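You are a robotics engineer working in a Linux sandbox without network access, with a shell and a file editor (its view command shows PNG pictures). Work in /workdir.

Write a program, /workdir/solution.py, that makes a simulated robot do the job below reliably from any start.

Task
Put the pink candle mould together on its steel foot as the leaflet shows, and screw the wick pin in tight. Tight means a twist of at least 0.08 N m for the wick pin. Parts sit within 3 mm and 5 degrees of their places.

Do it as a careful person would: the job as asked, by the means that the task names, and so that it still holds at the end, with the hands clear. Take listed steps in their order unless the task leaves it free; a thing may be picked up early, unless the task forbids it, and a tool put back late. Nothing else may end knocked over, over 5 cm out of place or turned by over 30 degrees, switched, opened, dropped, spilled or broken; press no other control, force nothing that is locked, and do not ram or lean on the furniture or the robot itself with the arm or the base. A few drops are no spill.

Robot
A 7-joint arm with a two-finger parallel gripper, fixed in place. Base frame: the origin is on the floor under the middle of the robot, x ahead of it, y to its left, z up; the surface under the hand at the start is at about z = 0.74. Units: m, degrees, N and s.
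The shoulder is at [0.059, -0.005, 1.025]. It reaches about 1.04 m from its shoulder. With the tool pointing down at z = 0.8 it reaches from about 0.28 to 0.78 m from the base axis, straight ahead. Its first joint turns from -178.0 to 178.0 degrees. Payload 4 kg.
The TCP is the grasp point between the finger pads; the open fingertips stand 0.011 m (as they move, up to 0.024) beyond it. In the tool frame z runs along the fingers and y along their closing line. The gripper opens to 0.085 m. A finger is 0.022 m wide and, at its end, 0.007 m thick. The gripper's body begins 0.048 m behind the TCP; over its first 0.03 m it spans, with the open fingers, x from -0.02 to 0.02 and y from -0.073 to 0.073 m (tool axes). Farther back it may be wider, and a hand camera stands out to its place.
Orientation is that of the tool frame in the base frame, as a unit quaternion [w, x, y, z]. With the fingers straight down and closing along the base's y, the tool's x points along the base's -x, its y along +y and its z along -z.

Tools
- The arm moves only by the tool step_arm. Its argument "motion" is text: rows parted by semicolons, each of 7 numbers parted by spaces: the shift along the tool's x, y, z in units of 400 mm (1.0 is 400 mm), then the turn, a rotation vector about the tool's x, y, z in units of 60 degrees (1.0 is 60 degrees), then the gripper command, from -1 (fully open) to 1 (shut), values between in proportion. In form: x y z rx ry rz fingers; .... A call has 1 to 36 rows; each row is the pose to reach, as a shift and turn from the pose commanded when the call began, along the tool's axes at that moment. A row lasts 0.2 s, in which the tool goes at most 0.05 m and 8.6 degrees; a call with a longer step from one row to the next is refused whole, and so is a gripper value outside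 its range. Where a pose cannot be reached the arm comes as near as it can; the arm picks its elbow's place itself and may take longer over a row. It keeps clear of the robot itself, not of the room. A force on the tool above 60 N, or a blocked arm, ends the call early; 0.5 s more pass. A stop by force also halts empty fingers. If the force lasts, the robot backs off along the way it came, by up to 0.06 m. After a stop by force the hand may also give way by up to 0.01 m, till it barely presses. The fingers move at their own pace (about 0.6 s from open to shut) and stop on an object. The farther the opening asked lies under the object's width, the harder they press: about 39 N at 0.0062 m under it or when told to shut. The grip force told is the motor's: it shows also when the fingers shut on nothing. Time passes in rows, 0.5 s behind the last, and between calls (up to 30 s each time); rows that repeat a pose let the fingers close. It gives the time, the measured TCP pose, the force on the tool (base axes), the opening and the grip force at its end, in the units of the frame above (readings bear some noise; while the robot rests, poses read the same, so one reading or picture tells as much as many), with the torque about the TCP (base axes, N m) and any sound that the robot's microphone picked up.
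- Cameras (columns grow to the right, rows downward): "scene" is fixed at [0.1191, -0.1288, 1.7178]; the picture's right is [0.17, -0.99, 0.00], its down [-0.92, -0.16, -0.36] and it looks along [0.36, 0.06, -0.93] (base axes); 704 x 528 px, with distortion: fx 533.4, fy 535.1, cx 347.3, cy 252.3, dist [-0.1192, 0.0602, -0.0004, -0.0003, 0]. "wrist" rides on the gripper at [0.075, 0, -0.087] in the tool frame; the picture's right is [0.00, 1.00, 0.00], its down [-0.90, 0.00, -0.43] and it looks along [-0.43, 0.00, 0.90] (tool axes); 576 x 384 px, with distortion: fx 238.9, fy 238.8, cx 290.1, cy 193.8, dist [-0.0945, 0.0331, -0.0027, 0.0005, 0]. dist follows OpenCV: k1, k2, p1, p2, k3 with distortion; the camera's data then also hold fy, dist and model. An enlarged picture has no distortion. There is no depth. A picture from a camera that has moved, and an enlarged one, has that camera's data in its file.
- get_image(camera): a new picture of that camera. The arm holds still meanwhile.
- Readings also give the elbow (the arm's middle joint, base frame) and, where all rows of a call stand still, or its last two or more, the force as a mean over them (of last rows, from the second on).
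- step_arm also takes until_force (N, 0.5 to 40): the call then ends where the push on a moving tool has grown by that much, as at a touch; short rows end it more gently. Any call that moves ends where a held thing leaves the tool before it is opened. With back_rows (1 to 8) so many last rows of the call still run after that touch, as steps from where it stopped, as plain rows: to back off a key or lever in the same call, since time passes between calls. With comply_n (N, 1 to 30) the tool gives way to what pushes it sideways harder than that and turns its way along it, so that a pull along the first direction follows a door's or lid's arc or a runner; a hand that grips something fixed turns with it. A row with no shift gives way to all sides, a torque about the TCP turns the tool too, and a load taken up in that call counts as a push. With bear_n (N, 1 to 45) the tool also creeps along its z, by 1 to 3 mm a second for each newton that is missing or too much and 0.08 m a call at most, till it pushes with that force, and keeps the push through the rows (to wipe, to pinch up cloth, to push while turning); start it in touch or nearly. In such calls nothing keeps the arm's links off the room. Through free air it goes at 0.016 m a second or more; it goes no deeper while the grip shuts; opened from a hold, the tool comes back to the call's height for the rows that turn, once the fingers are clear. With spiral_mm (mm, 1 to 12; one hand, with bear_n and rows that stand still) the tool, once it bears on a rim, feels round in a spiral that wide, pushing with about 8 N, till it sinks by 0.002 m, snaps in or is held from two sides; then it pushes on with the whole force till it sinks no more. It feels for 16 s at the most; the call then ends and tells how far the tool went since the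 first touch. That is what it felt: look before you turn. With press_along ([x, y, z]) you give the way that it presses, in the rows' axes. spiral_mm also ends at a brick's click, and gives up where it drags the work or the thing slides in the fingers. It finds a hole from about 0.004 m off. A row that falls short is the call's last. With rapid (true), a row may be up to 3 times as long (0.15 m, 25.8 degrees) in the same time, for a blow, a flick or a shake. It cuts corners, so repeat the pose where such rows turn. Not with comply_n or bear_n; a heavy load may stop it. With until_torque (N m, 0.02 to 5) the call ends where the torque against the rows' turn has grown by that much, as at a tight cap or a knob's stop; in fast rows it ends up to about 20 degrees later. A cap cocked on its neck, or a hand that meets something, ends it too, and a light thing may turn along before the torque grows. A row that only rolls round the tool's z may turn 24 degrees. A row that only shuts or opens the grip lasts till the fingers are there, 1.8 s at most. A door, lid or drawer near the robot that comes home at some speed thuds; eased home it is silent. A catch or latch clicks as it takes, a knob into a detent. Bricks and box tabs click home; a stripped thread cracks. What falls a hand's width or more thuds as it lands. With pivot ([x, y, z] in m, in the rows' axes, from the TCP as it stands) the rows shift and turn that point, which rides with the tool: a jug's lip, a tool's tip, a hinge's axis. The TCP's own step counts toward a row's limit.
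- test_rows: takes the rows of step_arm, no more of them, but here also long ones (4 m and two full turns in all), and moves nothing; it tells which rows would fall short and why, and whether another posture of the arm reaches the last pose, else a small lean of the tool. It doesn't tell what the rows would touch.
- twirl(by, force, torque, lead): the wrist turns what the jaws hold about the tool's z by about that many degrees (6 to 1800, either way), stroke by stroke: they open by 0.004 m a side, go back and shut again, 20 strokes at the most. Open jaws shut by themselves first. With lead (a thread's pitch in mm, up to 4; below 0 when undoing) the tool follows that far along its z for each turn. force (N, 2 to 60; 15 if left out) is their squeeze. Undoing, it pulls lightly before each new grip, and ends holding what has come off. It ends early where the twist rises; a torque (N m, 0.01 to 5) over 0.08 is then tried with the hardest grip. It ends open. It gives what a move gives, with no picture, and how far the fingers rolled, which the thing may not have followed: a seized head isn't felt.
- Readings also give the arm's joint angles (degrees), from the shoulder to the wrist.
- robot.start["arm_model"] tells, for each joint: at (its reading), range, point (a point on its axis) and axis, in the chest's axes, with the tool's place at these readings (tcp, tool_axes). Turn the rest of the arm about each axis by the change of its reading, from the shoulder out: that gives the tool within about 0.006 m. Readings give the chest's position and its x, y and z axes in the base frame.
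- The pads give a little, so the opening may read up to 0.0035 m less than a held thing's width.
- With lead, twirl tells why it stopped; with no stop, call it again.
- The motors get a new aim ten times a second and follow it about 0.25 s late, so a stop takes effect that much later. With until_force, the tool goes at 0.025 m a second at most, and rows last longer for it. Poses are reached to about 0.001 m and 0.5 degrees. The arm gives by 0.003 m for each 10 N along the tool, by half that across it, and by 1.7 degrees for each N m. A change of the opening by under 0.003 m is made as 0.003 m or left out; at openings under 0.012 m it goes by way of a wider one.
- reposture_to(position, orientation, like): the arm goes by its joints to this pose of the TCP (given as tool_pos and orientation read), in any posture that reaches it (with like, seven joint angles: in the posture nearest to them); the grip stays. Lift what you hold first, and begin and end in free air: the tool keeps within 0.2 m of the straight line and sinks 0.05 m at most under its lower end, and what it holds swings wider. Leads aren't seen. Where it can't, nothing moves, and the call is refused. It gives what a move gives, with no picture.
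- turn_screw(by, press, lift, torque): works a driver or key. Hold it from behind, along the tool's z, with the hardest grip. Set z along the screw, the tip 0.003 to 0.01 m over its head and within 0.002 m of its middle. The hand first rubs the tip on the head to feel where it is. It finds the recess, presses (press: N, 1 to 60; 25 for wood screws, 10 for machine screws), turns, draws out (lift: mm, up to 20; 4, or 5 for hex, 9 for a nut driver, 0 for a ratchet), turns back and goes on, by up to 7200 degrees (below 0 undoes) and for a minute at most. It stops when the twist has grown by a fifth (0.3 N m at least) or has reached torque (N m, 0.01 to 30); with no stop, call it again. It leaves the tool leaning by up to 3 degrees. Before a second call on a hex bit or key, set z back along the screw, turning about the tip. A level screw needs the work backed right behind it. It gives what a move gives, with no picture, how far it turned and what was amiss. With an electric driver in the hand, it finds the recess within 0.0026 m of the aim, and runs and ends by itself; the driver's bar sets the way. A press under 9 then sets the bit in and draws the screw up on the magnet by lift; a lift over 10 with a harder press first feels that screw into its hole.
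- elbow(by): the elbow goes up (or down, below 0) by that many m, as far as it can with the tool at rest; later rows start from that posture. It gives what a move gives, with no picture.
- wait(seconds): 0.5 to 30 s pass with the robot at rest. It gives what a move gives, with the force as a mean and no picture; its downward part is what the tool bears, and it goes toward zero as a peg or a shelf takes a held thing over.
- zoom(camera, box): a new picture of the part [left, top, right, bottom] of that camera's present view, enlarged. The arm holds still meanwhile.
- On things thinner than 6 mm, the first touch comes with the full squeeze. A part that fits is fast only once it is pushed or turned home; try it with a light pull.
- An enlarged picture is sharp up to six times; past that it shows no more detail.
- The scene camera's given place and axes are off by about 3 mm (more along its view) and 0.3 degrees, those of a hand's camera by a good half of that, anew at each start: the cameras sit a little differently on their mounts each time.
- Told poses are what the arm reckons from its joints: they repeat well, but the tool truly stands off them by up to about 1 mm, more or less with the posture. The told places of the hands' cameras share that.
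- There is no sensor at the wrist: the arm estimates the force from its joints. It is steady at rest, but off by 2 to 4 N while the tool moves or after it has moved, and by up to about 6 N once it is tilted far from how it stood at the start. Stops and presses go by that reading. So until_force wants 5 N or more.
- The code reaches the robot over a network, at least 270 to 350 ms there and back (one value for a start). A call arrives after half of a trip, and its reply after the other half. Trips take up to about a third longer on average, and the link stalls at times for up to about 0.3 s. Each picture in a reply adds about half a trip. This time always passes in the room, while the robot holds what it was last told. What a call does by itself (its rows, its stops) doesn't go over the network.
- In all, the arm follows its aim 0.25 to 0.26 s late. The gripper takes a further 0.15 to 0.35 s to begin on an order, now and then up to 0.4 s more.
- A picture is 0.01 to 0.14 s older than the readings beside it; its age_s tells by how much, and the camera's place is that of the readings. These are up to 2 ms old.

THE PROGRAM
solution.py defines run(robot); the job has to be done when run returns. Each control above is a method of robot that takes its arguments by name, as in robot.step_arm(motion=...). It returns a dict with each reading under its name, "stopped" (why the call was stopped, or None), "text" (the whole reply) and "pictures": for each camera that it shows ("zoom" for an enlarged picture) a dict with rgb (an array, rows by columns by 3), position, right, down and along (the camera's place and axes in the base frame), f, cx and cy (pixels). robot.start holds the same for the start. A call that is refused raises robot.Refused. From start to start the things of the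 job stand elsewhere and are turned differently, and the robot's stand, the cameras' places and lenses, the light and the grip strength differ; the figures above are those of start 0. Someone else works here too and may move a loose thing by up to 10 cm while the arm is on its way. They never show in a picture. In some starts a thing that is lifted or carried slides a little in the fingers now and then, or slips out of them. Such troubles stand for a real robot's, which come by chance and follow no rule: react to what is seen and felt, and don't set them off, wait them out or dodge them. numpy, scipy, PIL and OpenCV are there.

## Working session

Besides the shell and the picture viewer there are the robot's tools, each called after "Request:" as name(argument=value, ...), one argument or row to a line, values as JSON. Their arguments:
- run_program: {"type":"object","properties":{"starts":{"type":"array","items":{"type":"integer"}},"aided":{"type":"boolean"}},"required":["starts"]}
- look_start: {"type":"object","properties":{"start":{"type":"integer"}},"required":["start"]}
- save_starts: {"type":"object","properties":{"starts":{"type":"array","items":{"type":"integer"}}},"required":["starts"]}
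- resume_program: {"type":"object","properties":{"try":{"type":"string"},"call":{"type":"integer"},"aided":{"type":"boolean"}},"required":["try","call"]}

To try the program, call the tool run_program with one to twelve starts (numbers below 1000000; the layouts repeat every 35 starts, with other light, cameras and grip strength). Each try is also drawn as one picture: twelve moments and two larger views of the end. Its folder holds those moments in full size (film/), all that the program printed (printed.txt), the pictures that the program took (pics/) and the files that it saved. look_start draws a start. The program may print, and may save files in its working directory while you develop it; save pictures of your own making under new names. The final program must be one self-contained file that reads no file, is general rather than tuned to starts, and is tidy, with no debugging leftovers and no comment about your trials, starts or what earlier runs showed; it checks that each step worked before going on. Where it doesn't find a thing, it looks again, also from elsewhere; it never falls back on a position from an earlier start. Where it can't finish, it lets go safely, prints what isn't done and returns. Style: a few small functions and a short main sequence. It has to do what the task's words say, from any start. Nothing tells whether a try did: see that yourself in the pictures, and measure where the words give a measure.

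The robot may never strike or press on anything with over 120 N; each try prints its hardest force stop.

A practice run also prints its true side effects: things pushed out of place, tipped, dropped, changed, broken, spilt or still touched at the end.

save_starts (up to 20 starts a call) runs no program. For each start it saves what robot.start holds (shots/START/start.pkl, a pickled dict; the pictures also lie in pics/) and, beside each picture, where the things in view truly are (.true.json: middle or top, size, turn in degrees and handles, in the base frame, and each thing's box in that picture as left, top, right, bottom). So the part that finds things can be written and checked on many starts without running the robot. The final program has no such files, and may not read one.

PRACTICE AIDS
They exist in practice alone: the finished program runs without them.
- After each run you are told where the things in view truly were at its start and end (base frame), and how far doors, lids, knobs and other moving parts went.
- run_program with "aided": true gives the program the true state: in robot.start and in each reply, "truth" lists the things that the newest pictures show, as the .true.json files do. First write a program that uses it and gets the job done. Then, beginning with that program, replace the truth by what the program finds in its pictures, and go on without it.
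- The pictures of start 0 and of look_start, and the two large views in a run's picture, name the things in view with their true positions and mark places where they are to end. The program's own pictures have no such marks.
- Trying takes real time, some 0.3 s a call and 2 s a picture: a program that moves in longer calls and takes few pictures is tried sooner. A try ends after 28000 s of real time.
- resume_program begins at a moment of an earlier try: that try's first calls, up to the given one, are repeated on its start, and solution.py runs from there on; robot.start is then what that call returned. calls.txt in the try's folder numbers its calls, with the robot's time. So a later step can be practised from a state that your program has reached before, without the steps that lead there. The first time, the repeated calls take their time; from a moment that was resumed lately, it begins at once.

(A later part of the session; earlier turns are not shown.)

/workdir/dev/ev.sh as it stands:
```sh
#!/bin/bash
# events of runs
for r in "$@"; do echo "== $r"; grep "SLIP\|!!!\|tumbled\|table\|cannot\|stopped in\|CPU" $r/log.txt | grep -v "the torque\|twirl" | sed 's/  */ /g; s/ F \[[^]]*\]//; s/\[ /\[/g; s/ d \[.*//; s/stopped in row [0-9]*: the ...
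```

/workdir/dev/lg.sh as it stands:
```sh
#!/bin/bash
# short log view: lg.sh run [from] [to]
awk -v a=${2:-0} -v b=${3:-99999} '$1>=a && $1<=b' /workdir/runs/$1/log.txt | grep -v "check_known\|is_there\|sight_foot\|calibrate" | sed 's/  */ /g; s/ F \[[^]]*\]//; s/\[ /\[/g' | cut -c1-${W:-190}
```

Request:
run_program(
  starts=[0,2,7,13],
)

```text
start 0: the program ran to its end; ended at 1697 s after 522 calls; force stops 0; side effects: none; picture: runs/019_start0/film.png
truly, at the start (base frame, m): pink mould half middle [0.4, -0.163, 0.786], turned 120.0 degrees; pink mould half middle [0.482, 0.026, 0.786], turned 70.0 degrees; blue mould band middle [0.587, 0.006, 0.746], turned 82.0 degrees; yellow mould band middle [0.425, -0.062, 0.746], turned 59.0 degrees; red mould band middle [0.415, -0.31, 0.746], turned 11.0 degrees; mould funnel middle [0.514, -0.301, 0.754], turned -43.0 degrees; wick pin middle [0.57, 0.128, 0.82], turned 14.0 degrees; pin stand middle [0.569, 0.129, 0.767], turned -76.0 degrees
truly, at the end (base frame, m): pink mould half middle [0.558, -0.121, 0.802], turned 90.0 degrees; pink mould half middle [0.558, -0.15, 0.802], turned -90.0 degrees; blue mould band middle [0.558, -0.135, 0.792], turned 90.0 degrees; yellow mould band middle [0.558, -0.135, 0.812], turned 90.0 degrees; red mould band middle [0.558, -0.135, 0.832], turned 90.0 degrees; mould funnel middle [0.558, -0.136, 0.854], turned -90.0 degrees; wick pin middle [0.687, -0.18, 0.748], turned 175.0 degrees; leaflet middle [0.813, -0.058, 0.873], turned -92.0 degrees; steel mould foot middle [0.558, -0.135, 0.757], turned -90.0 degrees; pin stand middle [0.569, 0.129, 0.767], turned -76.0 degrees; clear ribboned lid middle [0.61, -0.462, 0.767], turned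 1.0 degrees
Trying again: the blue band slipped out of the fingers.
Trying again: the funnel slipped out of the fingers.
Trying again: the wick pin slipped out of the fingers.
Trying again: the fingers missed the wick pin.
Trying again: the fingers missed the wick pin.
Trying again: the fingers missed the wick pin.
Trying again: the fingers missed the wick pin.
Trying again: the fingers missed the wick pin.
Trying again: the fingers missed the wick pin.
Trying again: the wick pin does not go onto its seat.
Trying again: the wick pin slipped out of the fingers.
Trying again: the wick pin is not where it was.
Trying again: the fingers missed the wick pin.
Trying again: the fingers missed the wick pin.
Trying again: the fingers missed the wick pin.
Trying again: the fingers missed the wick pin.
Trying again: the fingers missed the wick pin.
Trying again: the wick pin is not where it was.
Trying again: the wick pin is not where it was.
Trying again: the fingers missed the wick pin.
Trying again: the wick pin is not where it was.
Trying again: the fingers missed the wick pin.
Trying again: the fingers missed the wick pin.
Trying again: the wick pin is not where it was.
Stopped: there were too many setbacks. Not done: fitting the wick pin, tightening the wick pin.

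start 2: the program ran to its end; ended at 1348 s after 342 calls; force stops 0; side effects: none; picture: runs/019_start2/film.png
truly, at the start (base frame, m): pink mould half middle [0.597, -0.36, 0.786], turned -169.0 degrees; pink mould half middle [0.672, 0.006, 0.786], turned -86.0 degrees; blue mould band middle [0.48, -0.05, 0.746], turned 75.0 degrees; yellow mould band middle [0.684, -0.325, 0.746], turned 134.0 degrees; red mould band middle [0.476, -0.174, 0.746], turned -133.0 degrees; mould funnel middle [0.453, -0.295, 0.754], turned 126.0 degrees; wick pin middle [0.564, 0.056, 0.82], turned -27.0 degrees
truly, at the end (base frame, m): pink mould half middle [0.608, -0.2, 0.802], turned -90.0 degrees; pink mould half middle [0.608, -0.171, 0.802], turned 90.0 degrees; blue mould band middle [0.608, -0.186, 0.792], turned 90.0 degrees; yellow mould band middle [0.608, -0.186, 0.812], turned 90.0 degrees; red mould band middle [0.608, -0.186, 0.832], turned -90.0 degrees; mould funnel middle [0.608, -0.185, 0.854], turned 90.0 degrees; wick pin middle [0.608, -0.185, 0.828], turned 107.0 degrees; steel mould foot middle [0.608, -0.185, 0.757], turned -90.0 degrees; leaflet middle [0.875, -0.195, 0.873], turned -90.0 degrees; pin stand middle [0.565, 0.059, 0.767], turned -117.0 degrees; clear ribboned lid middle [0.66, -0.512, 0.767], turned 1.0 degrees; orange hexagon wax melt middle [0.503, -0.55, 0.751], turned -73.0 degrees
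Trying again: the mould half slipped out of the fingers.
Trying again: the blue band slipped out of the fingers.
Trying again: the yellow band slipped out of the fingers.
Trying again: the red band slipped out of the fingers.
Trying again: the wick pin slipped out of the fingers.
Trying again: the fingers missed the wick pin.
Trying again: the wick pin is not to be seen in the hand.
The mould is together and the wick pin is tight.

start 7: the program ran to its end; ended at 2191 s after 568 calls; force stops 0; side effects: none; picture: runs/019_start7/film.png
truly, at the start (base frame, m): pink mould half middle [0.731, -0.202, 0.786], turned 136.0 degrees; pink mould half middle [0.7, 0.034, 0.786], turned -103.0 degrees; blue mould band middle [0.567, -0.054, 0.746], turned 118.0 degrees; yellow mould band middle [0.59, -0.195, 0.746], turned -144.0 degrees; red mould band middle [0.772, 0.123, 0.746], turned 112.0 degrees; mould funnel middle [0.586, -0.297, 0.754], turned -72.0 degrees; wick pin middle [0.631, 0.115, 0.82], turned 4.0 degrees
truly, at the end (base frame, m): pink mould half middle [0.748, -0.246, 0.754], turned 90.0 degrees; pink mould half middle [0.7, 0.034, 0.786], turned -103.0 degrees; blue mould band middle [0.567, -0.054, 0.746], turned 118.0 degrees; yellow mould band middle [0.59, -0.195, 0.746], turned -144.0 degrees; red mould band middle [0.772, 0.123, 0.746], turned 112.0 degrees; mould funnel middle [0.586, -0.297, 0.754], turned -72.0 degrees; steel mould foot middle [0.708, -0.085, 0.757], turned -90.0 degrees; clear ribboned lid middle [0.76, -0.412, 0.767], turned 1.0 degrees; leaflet middle [0.975, -0.104, 0.873], turned -88.0 degrees; orange hexagon wax melt middle [0.603, -0.45, 0.751], turned -73.0 degrees; purple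 triangle wax melt middle [0.636, -0.518, 0.751], turned -50.0 degrees; yellow star wax melt middle [0.64, -0.591, 0.751], turned -112.0 degrees; wooden gift box middle [0.768, -0.625, 0.749], turned -90.0 degrees
Trying again: the mould half slipped out of the fingers.
solution.py:966: UserWarning: Gimbal lock detected. Setting third angle to zero since it is not possible to uniquely determine all angles.
  grasp, width, seat, target = plan(arm, bench, part)
Stopped: there were too many setbacks. Not done: fitting the mould half, fitting the mould half, fitting the blue band, fitting the yellow band, fitting the red band, fitting the funnel, fitting the wick pin, tightening the wick pin.

start 13: the program ran to its end; ended at 3678 s after 795 calls; force stops 0; side effects: none; picture: runs/019_start13/film.png
truly, at the start (base frame, m): pink mould half middle [0.761, -0.187, 0.786], turned 56.0 degrees; pink mould half middle [0.609, 0.232, 0.786], turned 33.0 degrees; blue mould band middle [0.518, 0.158, 0.746], turned -34.0 degrees; yellow mould band middle [0.651, -0.172, 0.746], turned 53.0 degrees; red mould band middle [0.53, 0.045, 0.746], turned -150.0 degrees; mould funnel middle [0.561, -0.19, 0.754], turned 125.0 degrees; wick pin middle [0.717, 0.191, 0.82], turned 29.0 degrees; steel mould foot middle [0.658, -0.035, 0.757], turned -90.0 degrees; pin stand middle [0.716, 0.192, 0.767], turned -61.0 degrees
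truly, at the end (base frame, m): pink mould half middle [0.657, -0.02, 0.802], turned 90.0 degrees; pink mould half middle [0.657, -0.049, 0.802], turned -90.0 degrees; blue mould band middle [0.657, -0.034, 0.792], turned -90.0 degrees; yellow mould band middle [0.657, -0.034, 0.812], turned 90.0 degrees; red mould band middle [0.657, -0.034, 0.832], turned 90.0 degrees; mould funnel middle [0.657, -0.034, 0.854], turned 90.0 degrees; wick pin middle [0.731, 0.119, 0.777], turned -4.0 degrees
Trying again: the mould half slipped out of the fingers.
Trying again: the mould half slipped out of the fingers.
Trying again: the blue band slipped out of the fingers.
Trying again: the blue band is not where it was.
Trying again: the wick pin slipped out of the fingers.
Trying again: the wick pin is not where it was.
Trying again: the wick pin is not where it was.
Trying again: the wick pin is not where it was.
Trying again: the fingers missed the wick pin.
Trying again: the wick pin is not where it was.
Trying again: the wick pin is not where it was.
Trying again: the wick pin is not where it was.
Trying again: the wick pin is not where it was.
Stopped: the wick pin is not to be seen. Not done: fitting the wick pin, tightening the wick pin.
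```

```bash
cd /workdir; dev/ev.sh runs/019_start7 | head -12; grep -n "SLIP" runs/019_start0/log.txt | cut -c1-80; t=$(grep SLIP runs/019_start0/log.txt | sed -n 3p | awk '{print $1}'); dev/lg.sh 019_start0 $t 9999 | grep -v "travel\|seats" | sed 's/stopped in row.*/STOP/; s/ j \[[^]]*\]//' | head -30
```

```text
== runs/019_start7
 35.1 SLIP at [718.1 -75.8 883.8 -70.8 -0.1 0.1] travel set_in w 47.5 INJECTED: left the tool []
 35.1 !!! Trying again: the mould half slipped out of the fingers.
 50.5 locate_tumbled v013 hunt 485 pink share 0.19 [737.8 -115. 801.9 111.8 -4.3 -157.6]
 86.7 locate_tumbled v015 hunt 485 pink share 0.27 [777.6 -155.4 765.1 19.4 -24.5 97.2]
 122.9 locate_tumbled v017 hunt 485 pink share 0.50 [771.2 -157.4 761.1 16.9 -64.4 95.8]
 158.9 locate_tumbled v019 hunt 485 pink share 0.65 [771.1 -157.4 760.3 16.3 -65.7 96. ]
 158.9 PLAN mould half at [750.8 -119.8 751.2 16.3 -65.7 96. ] grasp [25.4 0. 5. -0. -40. 180. ] 50 lean 52 50 ('table', array([747.3, -199.9, 739.5, 90. , -90. , 0. ])) 
 229.0 locate_tumbled v023 hunt 485 pink share 0.60 [748.2 -242.3 752.7 -108.2 -89.6 -161.5]
 229.0 PLAN mould half at [747.9 -200.2 741. -108.2 -89.6 -161.5] grasp [31.2 0. 15.1 -0. -80. -180. ] 50 lean 10 10 ('table', array([747.3, -199.9, 739. , 90. , -90. , 0
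 295.7 locate_tumbled v027 hunt 485 pink share 0.51 [747.6 -242.1 752.8 -141.9 -89.4 -128.1]
 332.2 locate_tumbled v029 hunt 485 pink share 0.51 [747.6 -242.1 752.9 159.8 -89.8 -69.8]
99: 138.1 SLIP at [ 558.4 -135.3  844.6    0.    -0.2   -0.1] set_in fit w 74.1 
190: 283.4 SLIP at [ 533.4 -267.1  793.9  -63.6    0.     0.3] travel set_in w 6
241: 383.2 SLIP at [564.1 -16.4 909.2  -9.9  -0.5   1.1] travel set_in w 37.1999
404: 899.1 SLIP at [ 676.8 -110.2  837.8  -95.9  -28.7    2.5] travel set_in w 1
 383.2 !!! Trying again: the wick pin slipped out of the fingers.
 390.3 grip [398.2 -79.5 1229. 0. -25.2 -0.1] w 85.2 
 390.3 places wick pin [559. -135. 909.] [559. -135. 954.] [673. -111. 766.] [570. 129. 882.] [675. -153. 766.] [669. -189. 766.] [665. -225. 766.]
 396.0 locate_tumbled v051 hunt 1043 black share 0.20 [592.9 -177.1 875.2 -94.7 58.5 3.4] d [46.1 -41.9 12.4 84.6 -2.6 -48.7]
 420.2 locate_tumbled v053 hunt 1043 black share 0.25 [588.8 -167. 950.2 -92.2 53.5 3. ] d [18.1 -31.7 23.8 80. -6.4 -50.7]
 444.6 locate_tumbled v055 hunt 1043 black share 0.57 [677.9 -116.7 751.5 101.4 73.9 15.2] d [15. -5.4 -3.1 -78.9 14.7 36.7]
 444.6 PLAN wick pin at [668. -244.5 716. 101.4 73.9 15.2] grasp [-17. 9.8 143.8 150. 55. -0. ] 25 lean 30 55 seat 0.9s
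 472.3 fit [655.2 -93.2 810.3 -109.4 -16.2 25.8] w 38.7 
 472.3 locate v057 inspect 1043 black share 0.50 [675. -247.5 715.7 107.2 78.1 22. ] d [-0.9 -7.1 -2.4 1.1 4.4 0. ]
 474.2 pick [665. -89.2 798.1 -110.5 -20.6 26.8] w 38.7 
 476.8 pick [675.1 -102.4 773.4 -110.4 -20.6 26.6] ('OFF', array([-0.4, -0.7, -15.2, -0.2, -0. , -0.1])) w 38.7 STOP
 476.8 !!! Trying again: the fingers missed the wick pin.
 484.3 grip [397.9 -79.7 1228.2 0.2 -25.2 -0.4] w 85.2 
 484.3 places wick pin [687. -117. 766.] [679. -113. 766.] [683. -149. 766.] [741. -183. 766.] [743. -45. 766.] [675. -227. 766.] [559. -135. 909.] [559. -135. 954.] [570. 129. 882.]
 491.4 locate_tumbled v059 hunt 1043 black share 0.58 [677.5 -116.2 751.9 85.4 73.5 -0.2] d [7.6 1.2 -15.1 -78.8 10.8 33.8]
 491.4 PLAN wick pin at [667.7 -243.3 714.1 85.4 73.5 -0.2] grasp [-17. 9.8 143.8 150. 55. -0. ] 25 lean 33 55 seat 0.7s
 516.6 fit [648.9 -92.7 808.8 -111.4 -14.2 29.4] ('OFF', array([0.4, 2. , -0.5, -0.2, -0. , -0.3])) w 39.3 
 516.6 locate v061 inspect 1043 black share 0.41 [669.6 -246.2 714.9 85.6 79.2 1.2] d [-1.6 -2.1 -2.4 1.1 5.7 -0. ]
 518.3 pick [655.6 -88.3 799.3 -112.7 -18.1 30.4] ('OFF', array([3.3, -1.2, -3.4, -0.6, -1.5, 0.4])) w 39.3 
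 521.0 pick [670.5 -102.2 773.3 -112.6 -19.5 30.1] ('OFF', array([1. , -3.7, -15.5, -0.8, -0.4, -0.5])) w 39.3 STOP
 521.0 !!! Trying again: the fingers missed the wick pin.
 529.0 grip [400. -80. 1230. -0. -25. -0.] w 85.2 
 529.0 places wick pin [682. -116. 766.] [673. -113. 766.] [677. -197. 766.] [741. -47. 766.] [741. -191. 766.] [675. -233. 766.] [559. -135. 909.] [559. -135. 954.] [570. 129. 882.]
 535.8 locate_tumbled v063 hunt 1043 black share 0.54 [677.5 -118.4 752.7 82.2 83.8 -2.9] d [9.1 -2.2 -10.9 -81.4 19. 26.3]
 535.8 PLAN wick pin at [666.2 -250.2 738.4 82.2 83.8 -2.9] grasp [-17. 9.8 143.8 150. 55. -0. ] 25 lean 40 55 seat 0.9s
 566.2 fit [651.7 -85. 805.1 -113.3 -23.9 33.3] w 38.4 
 566.2 locate v065 inspect 1043 black share 0.51 [667.8 -250.8 737. 81.3 85.3 -3.5] d [1.4 -1.6 -0.6 0.3 1.5 0. ]
 567.8 pick [654.3 -83.8 799.5 -113.9 -25.3 33.8] w 38.4 
 570.6 pick [667.9 -103.6 773.7 -113.9 -25.3 33.8] ('OFF', array([0.4, -1. , -9.8, 0. , 0. , -0. ])) w 38.4 STOP
 570.6 !!! Trying again: the fingers missed the wick pin.
```

```bash
cd /workdir; ls; cat build.sh; cat src/a_vision.py
```

```text
build.sh
dev
mont.py
pics
runs
shots
solution.py
src
start0
#!/bin/bash
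cd /workdir; if [ "$1" = final ]; then cat src/a_vision.py src/b_arm.py > solution.py; else cat src/a_vision.py src/b_arm.py src/z_debug.py > solution.py; fi; python3 -c "import solution"
"""Put the split candle mould together on its steel foot and screw the wick pin in.

Every part has an edge model that is fitted to the wrist camera's pictures: on the
table before it is taken, in the hand before it is set in, and on the mould afterwards.
Lengths are in mm, angles in degrees, and poses are 4 x 4 matrices in the base frame.
"""
import contextlib
import functools
import itertools

import cv2
import numpy as np
from numpy.linalg import inv, norm
from scipy.spatial import ConvexHull
from scipy.spatial.distance import cdist
from scipy.spatial.transform import Rotation


# ---------------------------------------------------------------- geometry

def pose(x=0, y=0, z=0, yaw=0, pitch=0, roll=0):
    T = np.eye(4)
    T[:3, :3] = Rotation.from_euler("ZYX", [yaw, pitch, roll], degrees=True).as_matrix()
    T[:3, 3] = x, y, z
    return T


def from_vector(v):
    """The pose for a shift and a rotation vector."""
    T = pose(*v[:3])
    T[:3, :3] = Rotation.from_rotvec(v[3:], degrees=True).as_matrix()
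    return T


def to_vector(T):
    return np.r_[T[:3, 3], Rotation.from_matrix(T[:3, :3]).as_rotvec(degrees=True)]


def heading(T):
    return np.degrees(np.arctan2(T[1, 0], T[0, 0]))


def raised(T, height):
    return pose(z=height) @ T


def apply(T, points):
    return np.asarray(points) @ T[:3, :3].T + T[:3, 3]


def unit(v):
    return v / (norm(v, axis=-1, keepdims=True) + 1e-9)


# ---------------------------------------------------------------- shapes

class Shape:
    """Edge samples (point, direction, and the normal where a round side can only show
    as an outline) and the convex solids (planes) that the thing is made of."""

    def __init__(self, edges=(), solids=()):
        self.edges = np.reshape(edges, (-1, 3, 3))
        self.solids = list(solids)
        self.points = self.edges[:, 0]

    def __add__(self, other):
        return Shape(np.vstack([self.edges, other.edges]), self.solids + other.solids)

    def at(self, T):
        edges = self.edges @ T[:3, :3].T
        edges[:, 0] += T[:3, 3]
        return Shape(edges, [planes @ inv(T) for planes in self.solids])

    def hides(self, points, eye):
        hidden = np.zeros(len(points), bool)
        for planes in self.solids:
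            height = points @ planes[:, :3].T + planes[:, 3] + 0.12
            rate = (eye - points) @ planes[:, :3].T + 1e-9
            enter = np.where(rate < 0, -height / rate, 0).max(1)
            hidden |= enter < np.where(rate > 0, -height / rate, 1).min(1)
        return hidden

    def clearance(self, points):
        return min((points @ planes[:, :3].T + planes[:, 3]).max(1).min() for planes in self.solids)


def rectangle(a, b, z, cut=0):
    """A closed outline of half-sizes a and b, with that much cut off its corners."""
    corner = [(a, b - cut), (a - cut, b)] if cut else [(a, b)]
    side = corner + [(-x, y) for x, y in corner[::-1]]
    return np.array([(x, y, z) for x, y in side + [(-x, -y) for x, y in side] + side[:1]], float)


def bracket(a, b, z):
    """Three sides of a mould half, from the parting plane round its back."""
    return np.array([(0, b, z), (a - 1, b, z), (a, b - 1, z), (a, 1 - b, z), (a - 1, -b, z), (0, -b, z)], float)


def circle(r, z):
    t = np.linspace(0, 2 * np.pi, 25)
    return np.c_[r * np.cos(t), r * np.sin(t), np.full(25, z)]


def line(corners, normal=(0, 0, 0), spacing=4):
    edges = []
    for a, b in zip(np.array(corners[:-1], float), np.array(corners[1:], float)):
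        n = int(norm(b - a) / spacing + 0.55)
        edges += [(a + (b - a) * (k + 0.5) / n, unit(b - a), normal) for k in range(n)]
    return Shape(edges)


def dots(a, b, z):
    """Points across a face. They never show as edges, but the hand keeps clear of them."""
    return Shape([((x, y, z), (0, 0, 0), (0, 0, 0)) for x in np.linspace(-a, a, a // 6) for y in np.linspace(-b, b, b // 6)])


def hull(points):
    return Shape(solids=[np.unique(ConvexHull(np.reshape(points, (-1, 3))).equations.round(6), axis=0)])


def block(*outlines, smooth=False):
    """A convex solid through outlines that lie one above another."""
    sides = [line(side, unit(side[0] * (1, 1, 0)) * smooth) for side in np.stack(outlines, 1)]
    return sum([line(outline) for outline in outlines] + sides, hull(outlines))


def ring(*outlines):
    """A ring whose cross-section has a corner on each of the outlines."""
    sections = np.stack(outlines, 1)
    pieces = [hull(sections[k:k + 2]) for k in range(len(sections) - 1)]
    return sum([line(outline) for outline in outlines] + pieces, Shape())


def half_shape():
    t = np.radians(np.arange(-90, 91, 10))
    r = 13.3 + 1.7 * abs(np.sin(6 * t))
    flutes = np.c_[r * np.cos(t), r * np.sin(t), 0 * t]
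    shape = line(np.vstack([flutes, flutes[::-1] + (0, 0, 92), flutes[:1]]))
    for a, b, z0, z1, c in ((29, 25, 0.6, 30, 0.8), (26.5, 22.5, 30, 50, 0.8),
                            (24, 20, 50, 70, 0.8), (21.5, 17.5, 70, 92, 1.5)):
        shape += block(bracket(a, b, z0), bracket(a, b, z1 - c), bracket(a - c, b - c, z1))
    return shape


def band_shape(a, b):
    section = (0, 0.5), (0, 11.5), (0.5, 12), (3.2, 12), (4, 11.2), (4, 0.8)
    return ring(*[rectangle(a - inset, b - inset, z) for inset, z in section])


FOOT = (block(rectangle(70, 55, 0), rectangle(70, 55, 15), rectangle(69, 54, 16)) + dots(69, 54, 16)
        + ring(rectangle(34, 30, 16), rectangle(34, 30, 23.8), rectangle(31.5, 27.5, 24),
               rectangle(29.5, 25.5, 22), rectangle(29.5, 25.5, 16))
        + block(circle(12, 16), circle(11.8, 34), smooth=True))
HALF = half_shape()
FUNNEL = (ring(rectangle(25, 21, 0, 1.5), rectangle(25, 21, 10, 1.5), rectangle(22.3, 18.3, 8, 0.3), rectangle(22.8, 18.8, 0, 0.3))
          + line(rectangle(25, 21, 10, 1.5), spacing=1.5) + Shape(block(circle(27, 8), circle(27, 28), smooth=True).edges)
          + ring(circle(27, 8), circle(27, 28), circle(24.4, 28), circle(12, 10.5), circle(12, 8)))
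PIN = (block(circle(2, 0), circle(2, 125), smooth=True) + block(circle(12.6, 125), circle(12.6, 141), smooth=True)
       + line(circle(2, 0), spacing=0.5) + line(circle(12.6, 125), spacing=1.5) + line(circle(12.6, 141), spacing=1.5))
STAND = block(rectangle(35, 35, 0, 2), rectangle(35, 35, 54.5, 2)) + dots(33, 33, 54.5)
LEAFLET = (block(rectangle(2, 211, 0), rectangle(2, 211, 303)) + dots(151, 211, 2).at(pose(z=151, pitch=-90))).at(pose(2, pitch=29))
PAD = (line([(11, 44.3, -25.5), (11, 44.3, 8.2), (11, 49.3, 8.2), (11, 49.3, -25.5)] * 2)
       + line([(-11, 42.9, -22), (-11, 42.9, 5)]) + line([(-6, 42.9, 11), (6, 42.9, 11)]))
OPEN_PADS = PAD + PAD.at(np.diag([1, -1, 1, 1]))


def fingertip(width):
    """How far the fingertips stand beyond the TCP at that opening."""
    return np.interp(width, (25, 44, 54, 62, 70, 85), (24, 22, 20.2, 18.4, 16, 11))


@functools.cache
def hand(width):
    """The gripper with its camera and the wrist, in the tool frame."""
    def box(x0, x1, y0, y1, z0, z1):
        return block(*[rectangle((x1 - x0) / 2, (y1 - y0) / 2, z) + ((x0 + x1) / 2, (y0 + y1) / 2, 0) for z in (z0, z1)])

    y, z = width / 2, fingertip(width)
    finger = (box(-11, 11, y, y + 7, z - 37, z) + box(-8, 8, y + 7, y + 13, z - 45, z - 8)
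              + box(-19, 19, y + 3, y + 33, z - 85, z - 42))
    return (finger + finger.at(pose(yaw=180)) + box(-20, 20, -40, 40, -100, -48) + box(-53, 38, -38, 38, -120, -82)
            + box(62, 97, -13, 13, -115, -83) + box(-46, 80, -46, 46, -230, -120) + box(-68, 68, -68, 68, -380, -230))


# ---------------------------------------------------------------- seeing

# hue, its tolerance, least saturation
COLOURS = {"pink": (333, 17, 0.22), "blue": (220, 20, 0.38), "yellow": (50, 16, 0.33),
           "red": (358, 16, 0.35), "brass": (37, 16, 0.62), "wood": (35, 16, 0.25)}


class Picture:
    """An undistorted picture, its camera's pose, and the things that may block the view."""

    def __init__(self, data, camera, blockers=Shape()):
        self.camera, self.blockers = camera, blockers
        self.f, self.centre = data["f"], np.array([data["cx"], data["cy"]])
        rgb = cv2.GaussianBlur(data["rgb"].astype(np.float32) / 255, (0, 0), 0.7)
        self.image, self.hsv = np.sqrt(rgb), cv2.cvtColor(rgb, cv2.COLOR_RGB2HSV)
        self.size = np.array(rgb.shape[1::-1])
        self.heeded = np.ones_like(rgb[..., 0])
        self.regions = dict.fromkeys((None, "steel", "black", "brass"), self.heeded.copy())
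        self.faintest = max(0.008, 3 * np.median(norm(np.diff(self.image, axis=1), axis=2)))

    def project(self, points):
        p = apply(inv(self.camera), points)
        return self.f * p[..., :2] / np.maximum(p[..., 2:], 1) + self.centre

    def on_plane(self, pixels, z):
        rays = np.insert((pixels - self.centre) / self.f, 2, 1, axis=-1) @ self.camera[:3, :3].T
        return self.camera[:3, 3] + rays * (z - self.camera[2, 3]) / rays[..., 2:]

    def scale(self, point):
        """Pixels for each mm at that point."""
        return self.f / apply(inv(self.camera), point)[2]

    def ignore(self, points):
        """Leave the outline of these points out of all colour masks."""
        outline = cv2.convexHull(self.project(points).astype(np.int32))
        cv2.fillConvexPoly(self.heeded, outline, 0)
        cv2.polylines(self.heeded, [outline], True, 0, 7)

    def mask(self, colour):
        h, s, v = cv2.split(self.hsv)
        if colour == "steel":
            found = (v > 1.2 * np.median(v)) & (s < 0.25)
        elif colour == "steel rim":
            found = (v > 1.25 * cv2.morphologyEx(v, cv2.MORPH_OPEN, np.ones((9, 9))) + 0.0125) & (s < 0.25)
        elif colour == "black":
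            found = (v < 0.75 * np.median(v)) & (1.3 * v + 0.013 < cv2.morphologyEx(v, cv2.MORPH_CLOSE, np.ones((25, 25))))
        else:
            hue, tolerance, saturation = COLOURS[colour]
            found = (abs((h - hue + 180) % 360 - 180) < tolerance) & (s > saturation) & (v > 0.08)
        return found * self.heeded

    def changes(self, earlier, z):
        """Where the plane at height z looks different from an earlier picture."""
        pixels = np.dstack(np.indices(self.image.shape[:2])[::-1])
        then = sample(earlier.image, earlier.project(self.on_plane(pixels, z)))
        then *= np.median(self.image / (then + 0.01), axis=(0, 1))
        return norm(self.image - np.clip(self.image, cv2.erode(then, np.ones((5, 5))), cv2.dilate(then, np.ones((5, 5)))), axis=2) > 0.04

    def near(self, colour):
        if colour not in self.regions:
            self.regions[colour] = cv2.dilate(self.mask(colour), np.ones((7, 7)))
        return self.regions[colour]

    def edges_of(self, shape, T):
        """The visible edge samples: points (shape's frame), pixels, and normals in the picture."""
        eye = apply(inv(T), self.camera[:3, 3])
        points, directions, normals = shape.edges.transpose(1, 0, 2)
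        pixels = self.project(apply(T, points))
        along = self.project(apply(T, points + directions)) - pixels
        across = np.cross(unit(eye - points), directions)
        seen = (abs(pixels - self.size / 2) < self.size / 2 - 4).all(1) & (norm(across, axis=1) > 0.2)
        seen &= norm(np.cross(unit(across), normals), axis=1) < 0.132
        seen[seen] = ~shape.hides(points[seen], eye)
        seen[seen] = ~self.blockers.hides(apply(T, points[seen]), self.camera[:3, 3])
        return points[seen], pixels[seen], unit(along[seen, ::-1] * (-1, 1))

    def nearest_edges(self, pixels, normals, reach):
        """How far along each normal the picture's nearest clear edge lies (nan: none)."""
        steps = np.arange(-2 * round(2 * reach) - 4, 2 * round(2 * reach) + 5) / 4
        rays = pixels[:, None] + steps[:, None] * normals[:, None]
        strips = [sample(self.image, rays + k * normals[:, None, ::-1] * (-1, 1)) for k in range(-2, 3)]
        profile = np.mean(strips, 0)
        slope = norm(profile[:, 4:] - profile[:, :-4], axis=2)
        askew = norm(strips[-1] - strips[0], axis=2)[:, 3:-3] / 4
        middle, steps = slope[:, 1:-1], steps[3:-3]
        peak = (middle >= slope[:, :-2]) & (middle > slope[:, 2:]) & (middle > np.maximum(self.faintest, 2 * askew))
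        merit = peak * np.sqrt(middle) * np.exp(-(steps / reach) ** 2)
        return np.where(peak.any(1), steps[merit.argmax(1)], np.nan)

    def misfit(self, shape, poses, reach, colour):
        """For each edge sample at the first pose, in units of the reach: how far off the
        picture's edge lies (nan: none of that colour), and how far the other poses move it."""
        points, pixels, normals = self.edges_of(shape, poses[0])
        if not len(points):
            return np.empty((0, len(poses)))
        reach = max(reach * self.scale(apply(poses[0], points.mean(0))), 1.5)
        error = self.nearest_edges(pixels, normals, reach)
        error[sample(self.near(colour), (pixels + np.nan_to_num(error)[:, None] * normals)[None])[0] == 0] = np.nan
        moved = [((self.project(apply(T, points)) - pixels) * normals).sum(1) for T in poses[1:]]
        return np.transpose([error] + moved) / reach


def sample(image, pixels):
    return cv2.remap(image, pixels.astype(np.float32), None, cv2.INTER_LINEAR, borderMode=cv2.BORDER_REPLICATE)


def refine(pictures, shape, guess, freedom, colour=None):
    """Fit the shape's edges to the pictures'. freedom: how far it may shift and turn from
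    the guess, in its own axes. Returns the pose and the share of its edges that were met."""
    state, prior = np.zeros(6), 1 / np.square(freedom, dtype=float)
    for reach in np.geomspace(min(3, max(freedom[:3])), 0.5, 6):
        poses = [guess @ from_vector(state + d) for d in 0.01 * np.eye(7, 6, -1)]
        misfit = np.vstack([picture.misfit(shape, poses, reach, colour) for picture in pictures])
        met, error, slopes = np.isfinite(misfit[:, 0]), np.nan_to_num(misfit[:, 0]), misfit[:, 1:] / 0.01
        step = np.zeros(6)
        for _ in range(4):
            weight = met / (1 + (3 * (error - slopes @ step)) ** 2)
            step = np.linalg.solve(slopes.T * weight @ slopes + np.diag(prior), slopes.T * weight @ error - prior * state)
        state += step
    return guess @ from_vector(state), np.sum(met & (abs(error - slopes @ step) < 0.6)) / (len(met) + 20 * len(pictures))


def slide(picture, shape, guesses, radius, colour, detail=0.9):
    """Slide each guess by up to radius over the picture, shrunk to detail pixels a mm. The best matches come first."""
    middle = apply(guesses[0], shape.points.mean(0))
    shrink = min(1, detail / picture.scale(middle))
    image = cv2.resize(picture.image, None, fx=shrink, fy=shrink, interpolation=cv2.INTER_AREA)
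    wanted = cv2.resize(picture.near(colour), image.shape[1::-1], interpolation=cv2.INTER_AREA) > 0
    gy, gx = np.gradient(cv2.GaussianBlur(image, (0, 0), 0.6), axis=(0, 1))
    r = int(radius * picture.scale(middle) * shrink) + 1
    maps = []
    for angle in np.arange(12, dtype=np.float32) * np.pi / 12:
        c, s = np.cos(angle), np.sin(angle)
        edge = norm(c * gx + s * gy, axis=2) - 2 * norm(c * gy - s * gx, axis=2)
        maps.append(np.pad(wanted * np.sqrt(np.clip(edge / 0.06 - 0.05, 0, 1)), r + 1))
    windows = np.lib.stride_tricks.sliding_window_view(np.array(maps), (2 * r + 1, 2 * r + 1), axis=(1, 2))
    matches = []
    for T in guesses:
        points, pixels, normals = picture.edges_of(shape, T)
        bins = np.round(np.arctan2(normals[:, 1], normals[:, 0]) * 12 / np.pi).astype(int) % 12
        u, v = ((pixels + 0.5) * shrink + 1).astype(int).T
        crowd = 1 / np.maximum(1, (cdist(pixels, pixels) < 3 * picture.scale(middle)).sum(1))
        score = np.tensordot(crowd.astype(np.float32), windows[bins, v, u], 1)
        shift = (np.array(np.unravel_index(score.argmax(), score.shape))[::-1] - r) / shrink
        middle = apply(T, points.mean(0)) if len(points) else middle
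        step = picture.on_plane(picture.project(middle) + shift, middle[2]) - middle
        matches.append((score.max() / (crowd.sum() + 30), pose(*step) @ T))
    return [T for _, T in sorted(matches, key=lambda match: -match[0])]


def best(fits):
    return max(fits, key=lambda fit: fit[1])


def locate(picture, shape, guesses, radius, freedom, colour=None):
    """The shape's pose near one of the guesses, and the share of its edges that were met."""
    starts = slide(picture, shape, guesses, radius, colour)[:5] + [guesses[len(guesses) // 2]]
    return best(refine([picture], shape, T, freedom, colour) for T in starts)


def locate_tumbled(pictures, shape, guesses, nudge, colour):
    """The same from several pictures, for rough guesses that may also be off in height."""
    free, fits = (10, 10, 10, 10, 10, 10), []
    nudges = [pose(0, 0, 0, *angles) for angles in itertools.product((-nudge, 0, nudge), repeat=3)]
    for picture in pictures:
        rough = slide(picture, shape, guesses, 25, colour, detail=0.45)[:10]
        ray = unit(picture.camera[:3, 3] - rough[0][:3, 3])
        for T in slide(picture, shape, [T @ turn for T in rough for turn in nudges], 6, colour)[:6]:
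            fits += [refine(pictures, shape, pose(*depth * ray) @ T, free, colour) for depth in range(-27, 28, 9)]
    return refine(pictures, shape, best(fits)[0], free, colour)


def spots(picture, mask, z, inner, outer, centre):
    """Likely places, best first, where the mask shows a ring that stands alone at height z."""
    dx, dy = np.mgrid[-450:450:2, -450:450:2]
    x, y = dx + centre[0], dy + centre[1]
    pixels = picture.project(np.dstack([x, y, np.full(x.shape, z)]))
    plan = sample(mask, pixels) * (abs(pixels - picture.size / 2) < picture.size / 2).all(2)
    r = np.hypot(*np.mgrid[-80:81:2, -80:81:2])
    rim, gap = (r >= inner) & (r <= outer), (r < inner - 6) | (abs(r - outer - 18) < 8)
    score = cv2.filter2D(plan, -1, rim / rim.sum() - 1.5 * gap / gap.sum()) * np.exp(-(np.hypot(dx, dy) / 380) ** 4)
    for _ in range(5):
        k = np.unravel_index(score.argmax(), score.shape)
        if score[k] > 0.08:
            yield x[k], y[k]
        score[np.hypot(x - x[k], y - y[k]) < 35] = 0
```

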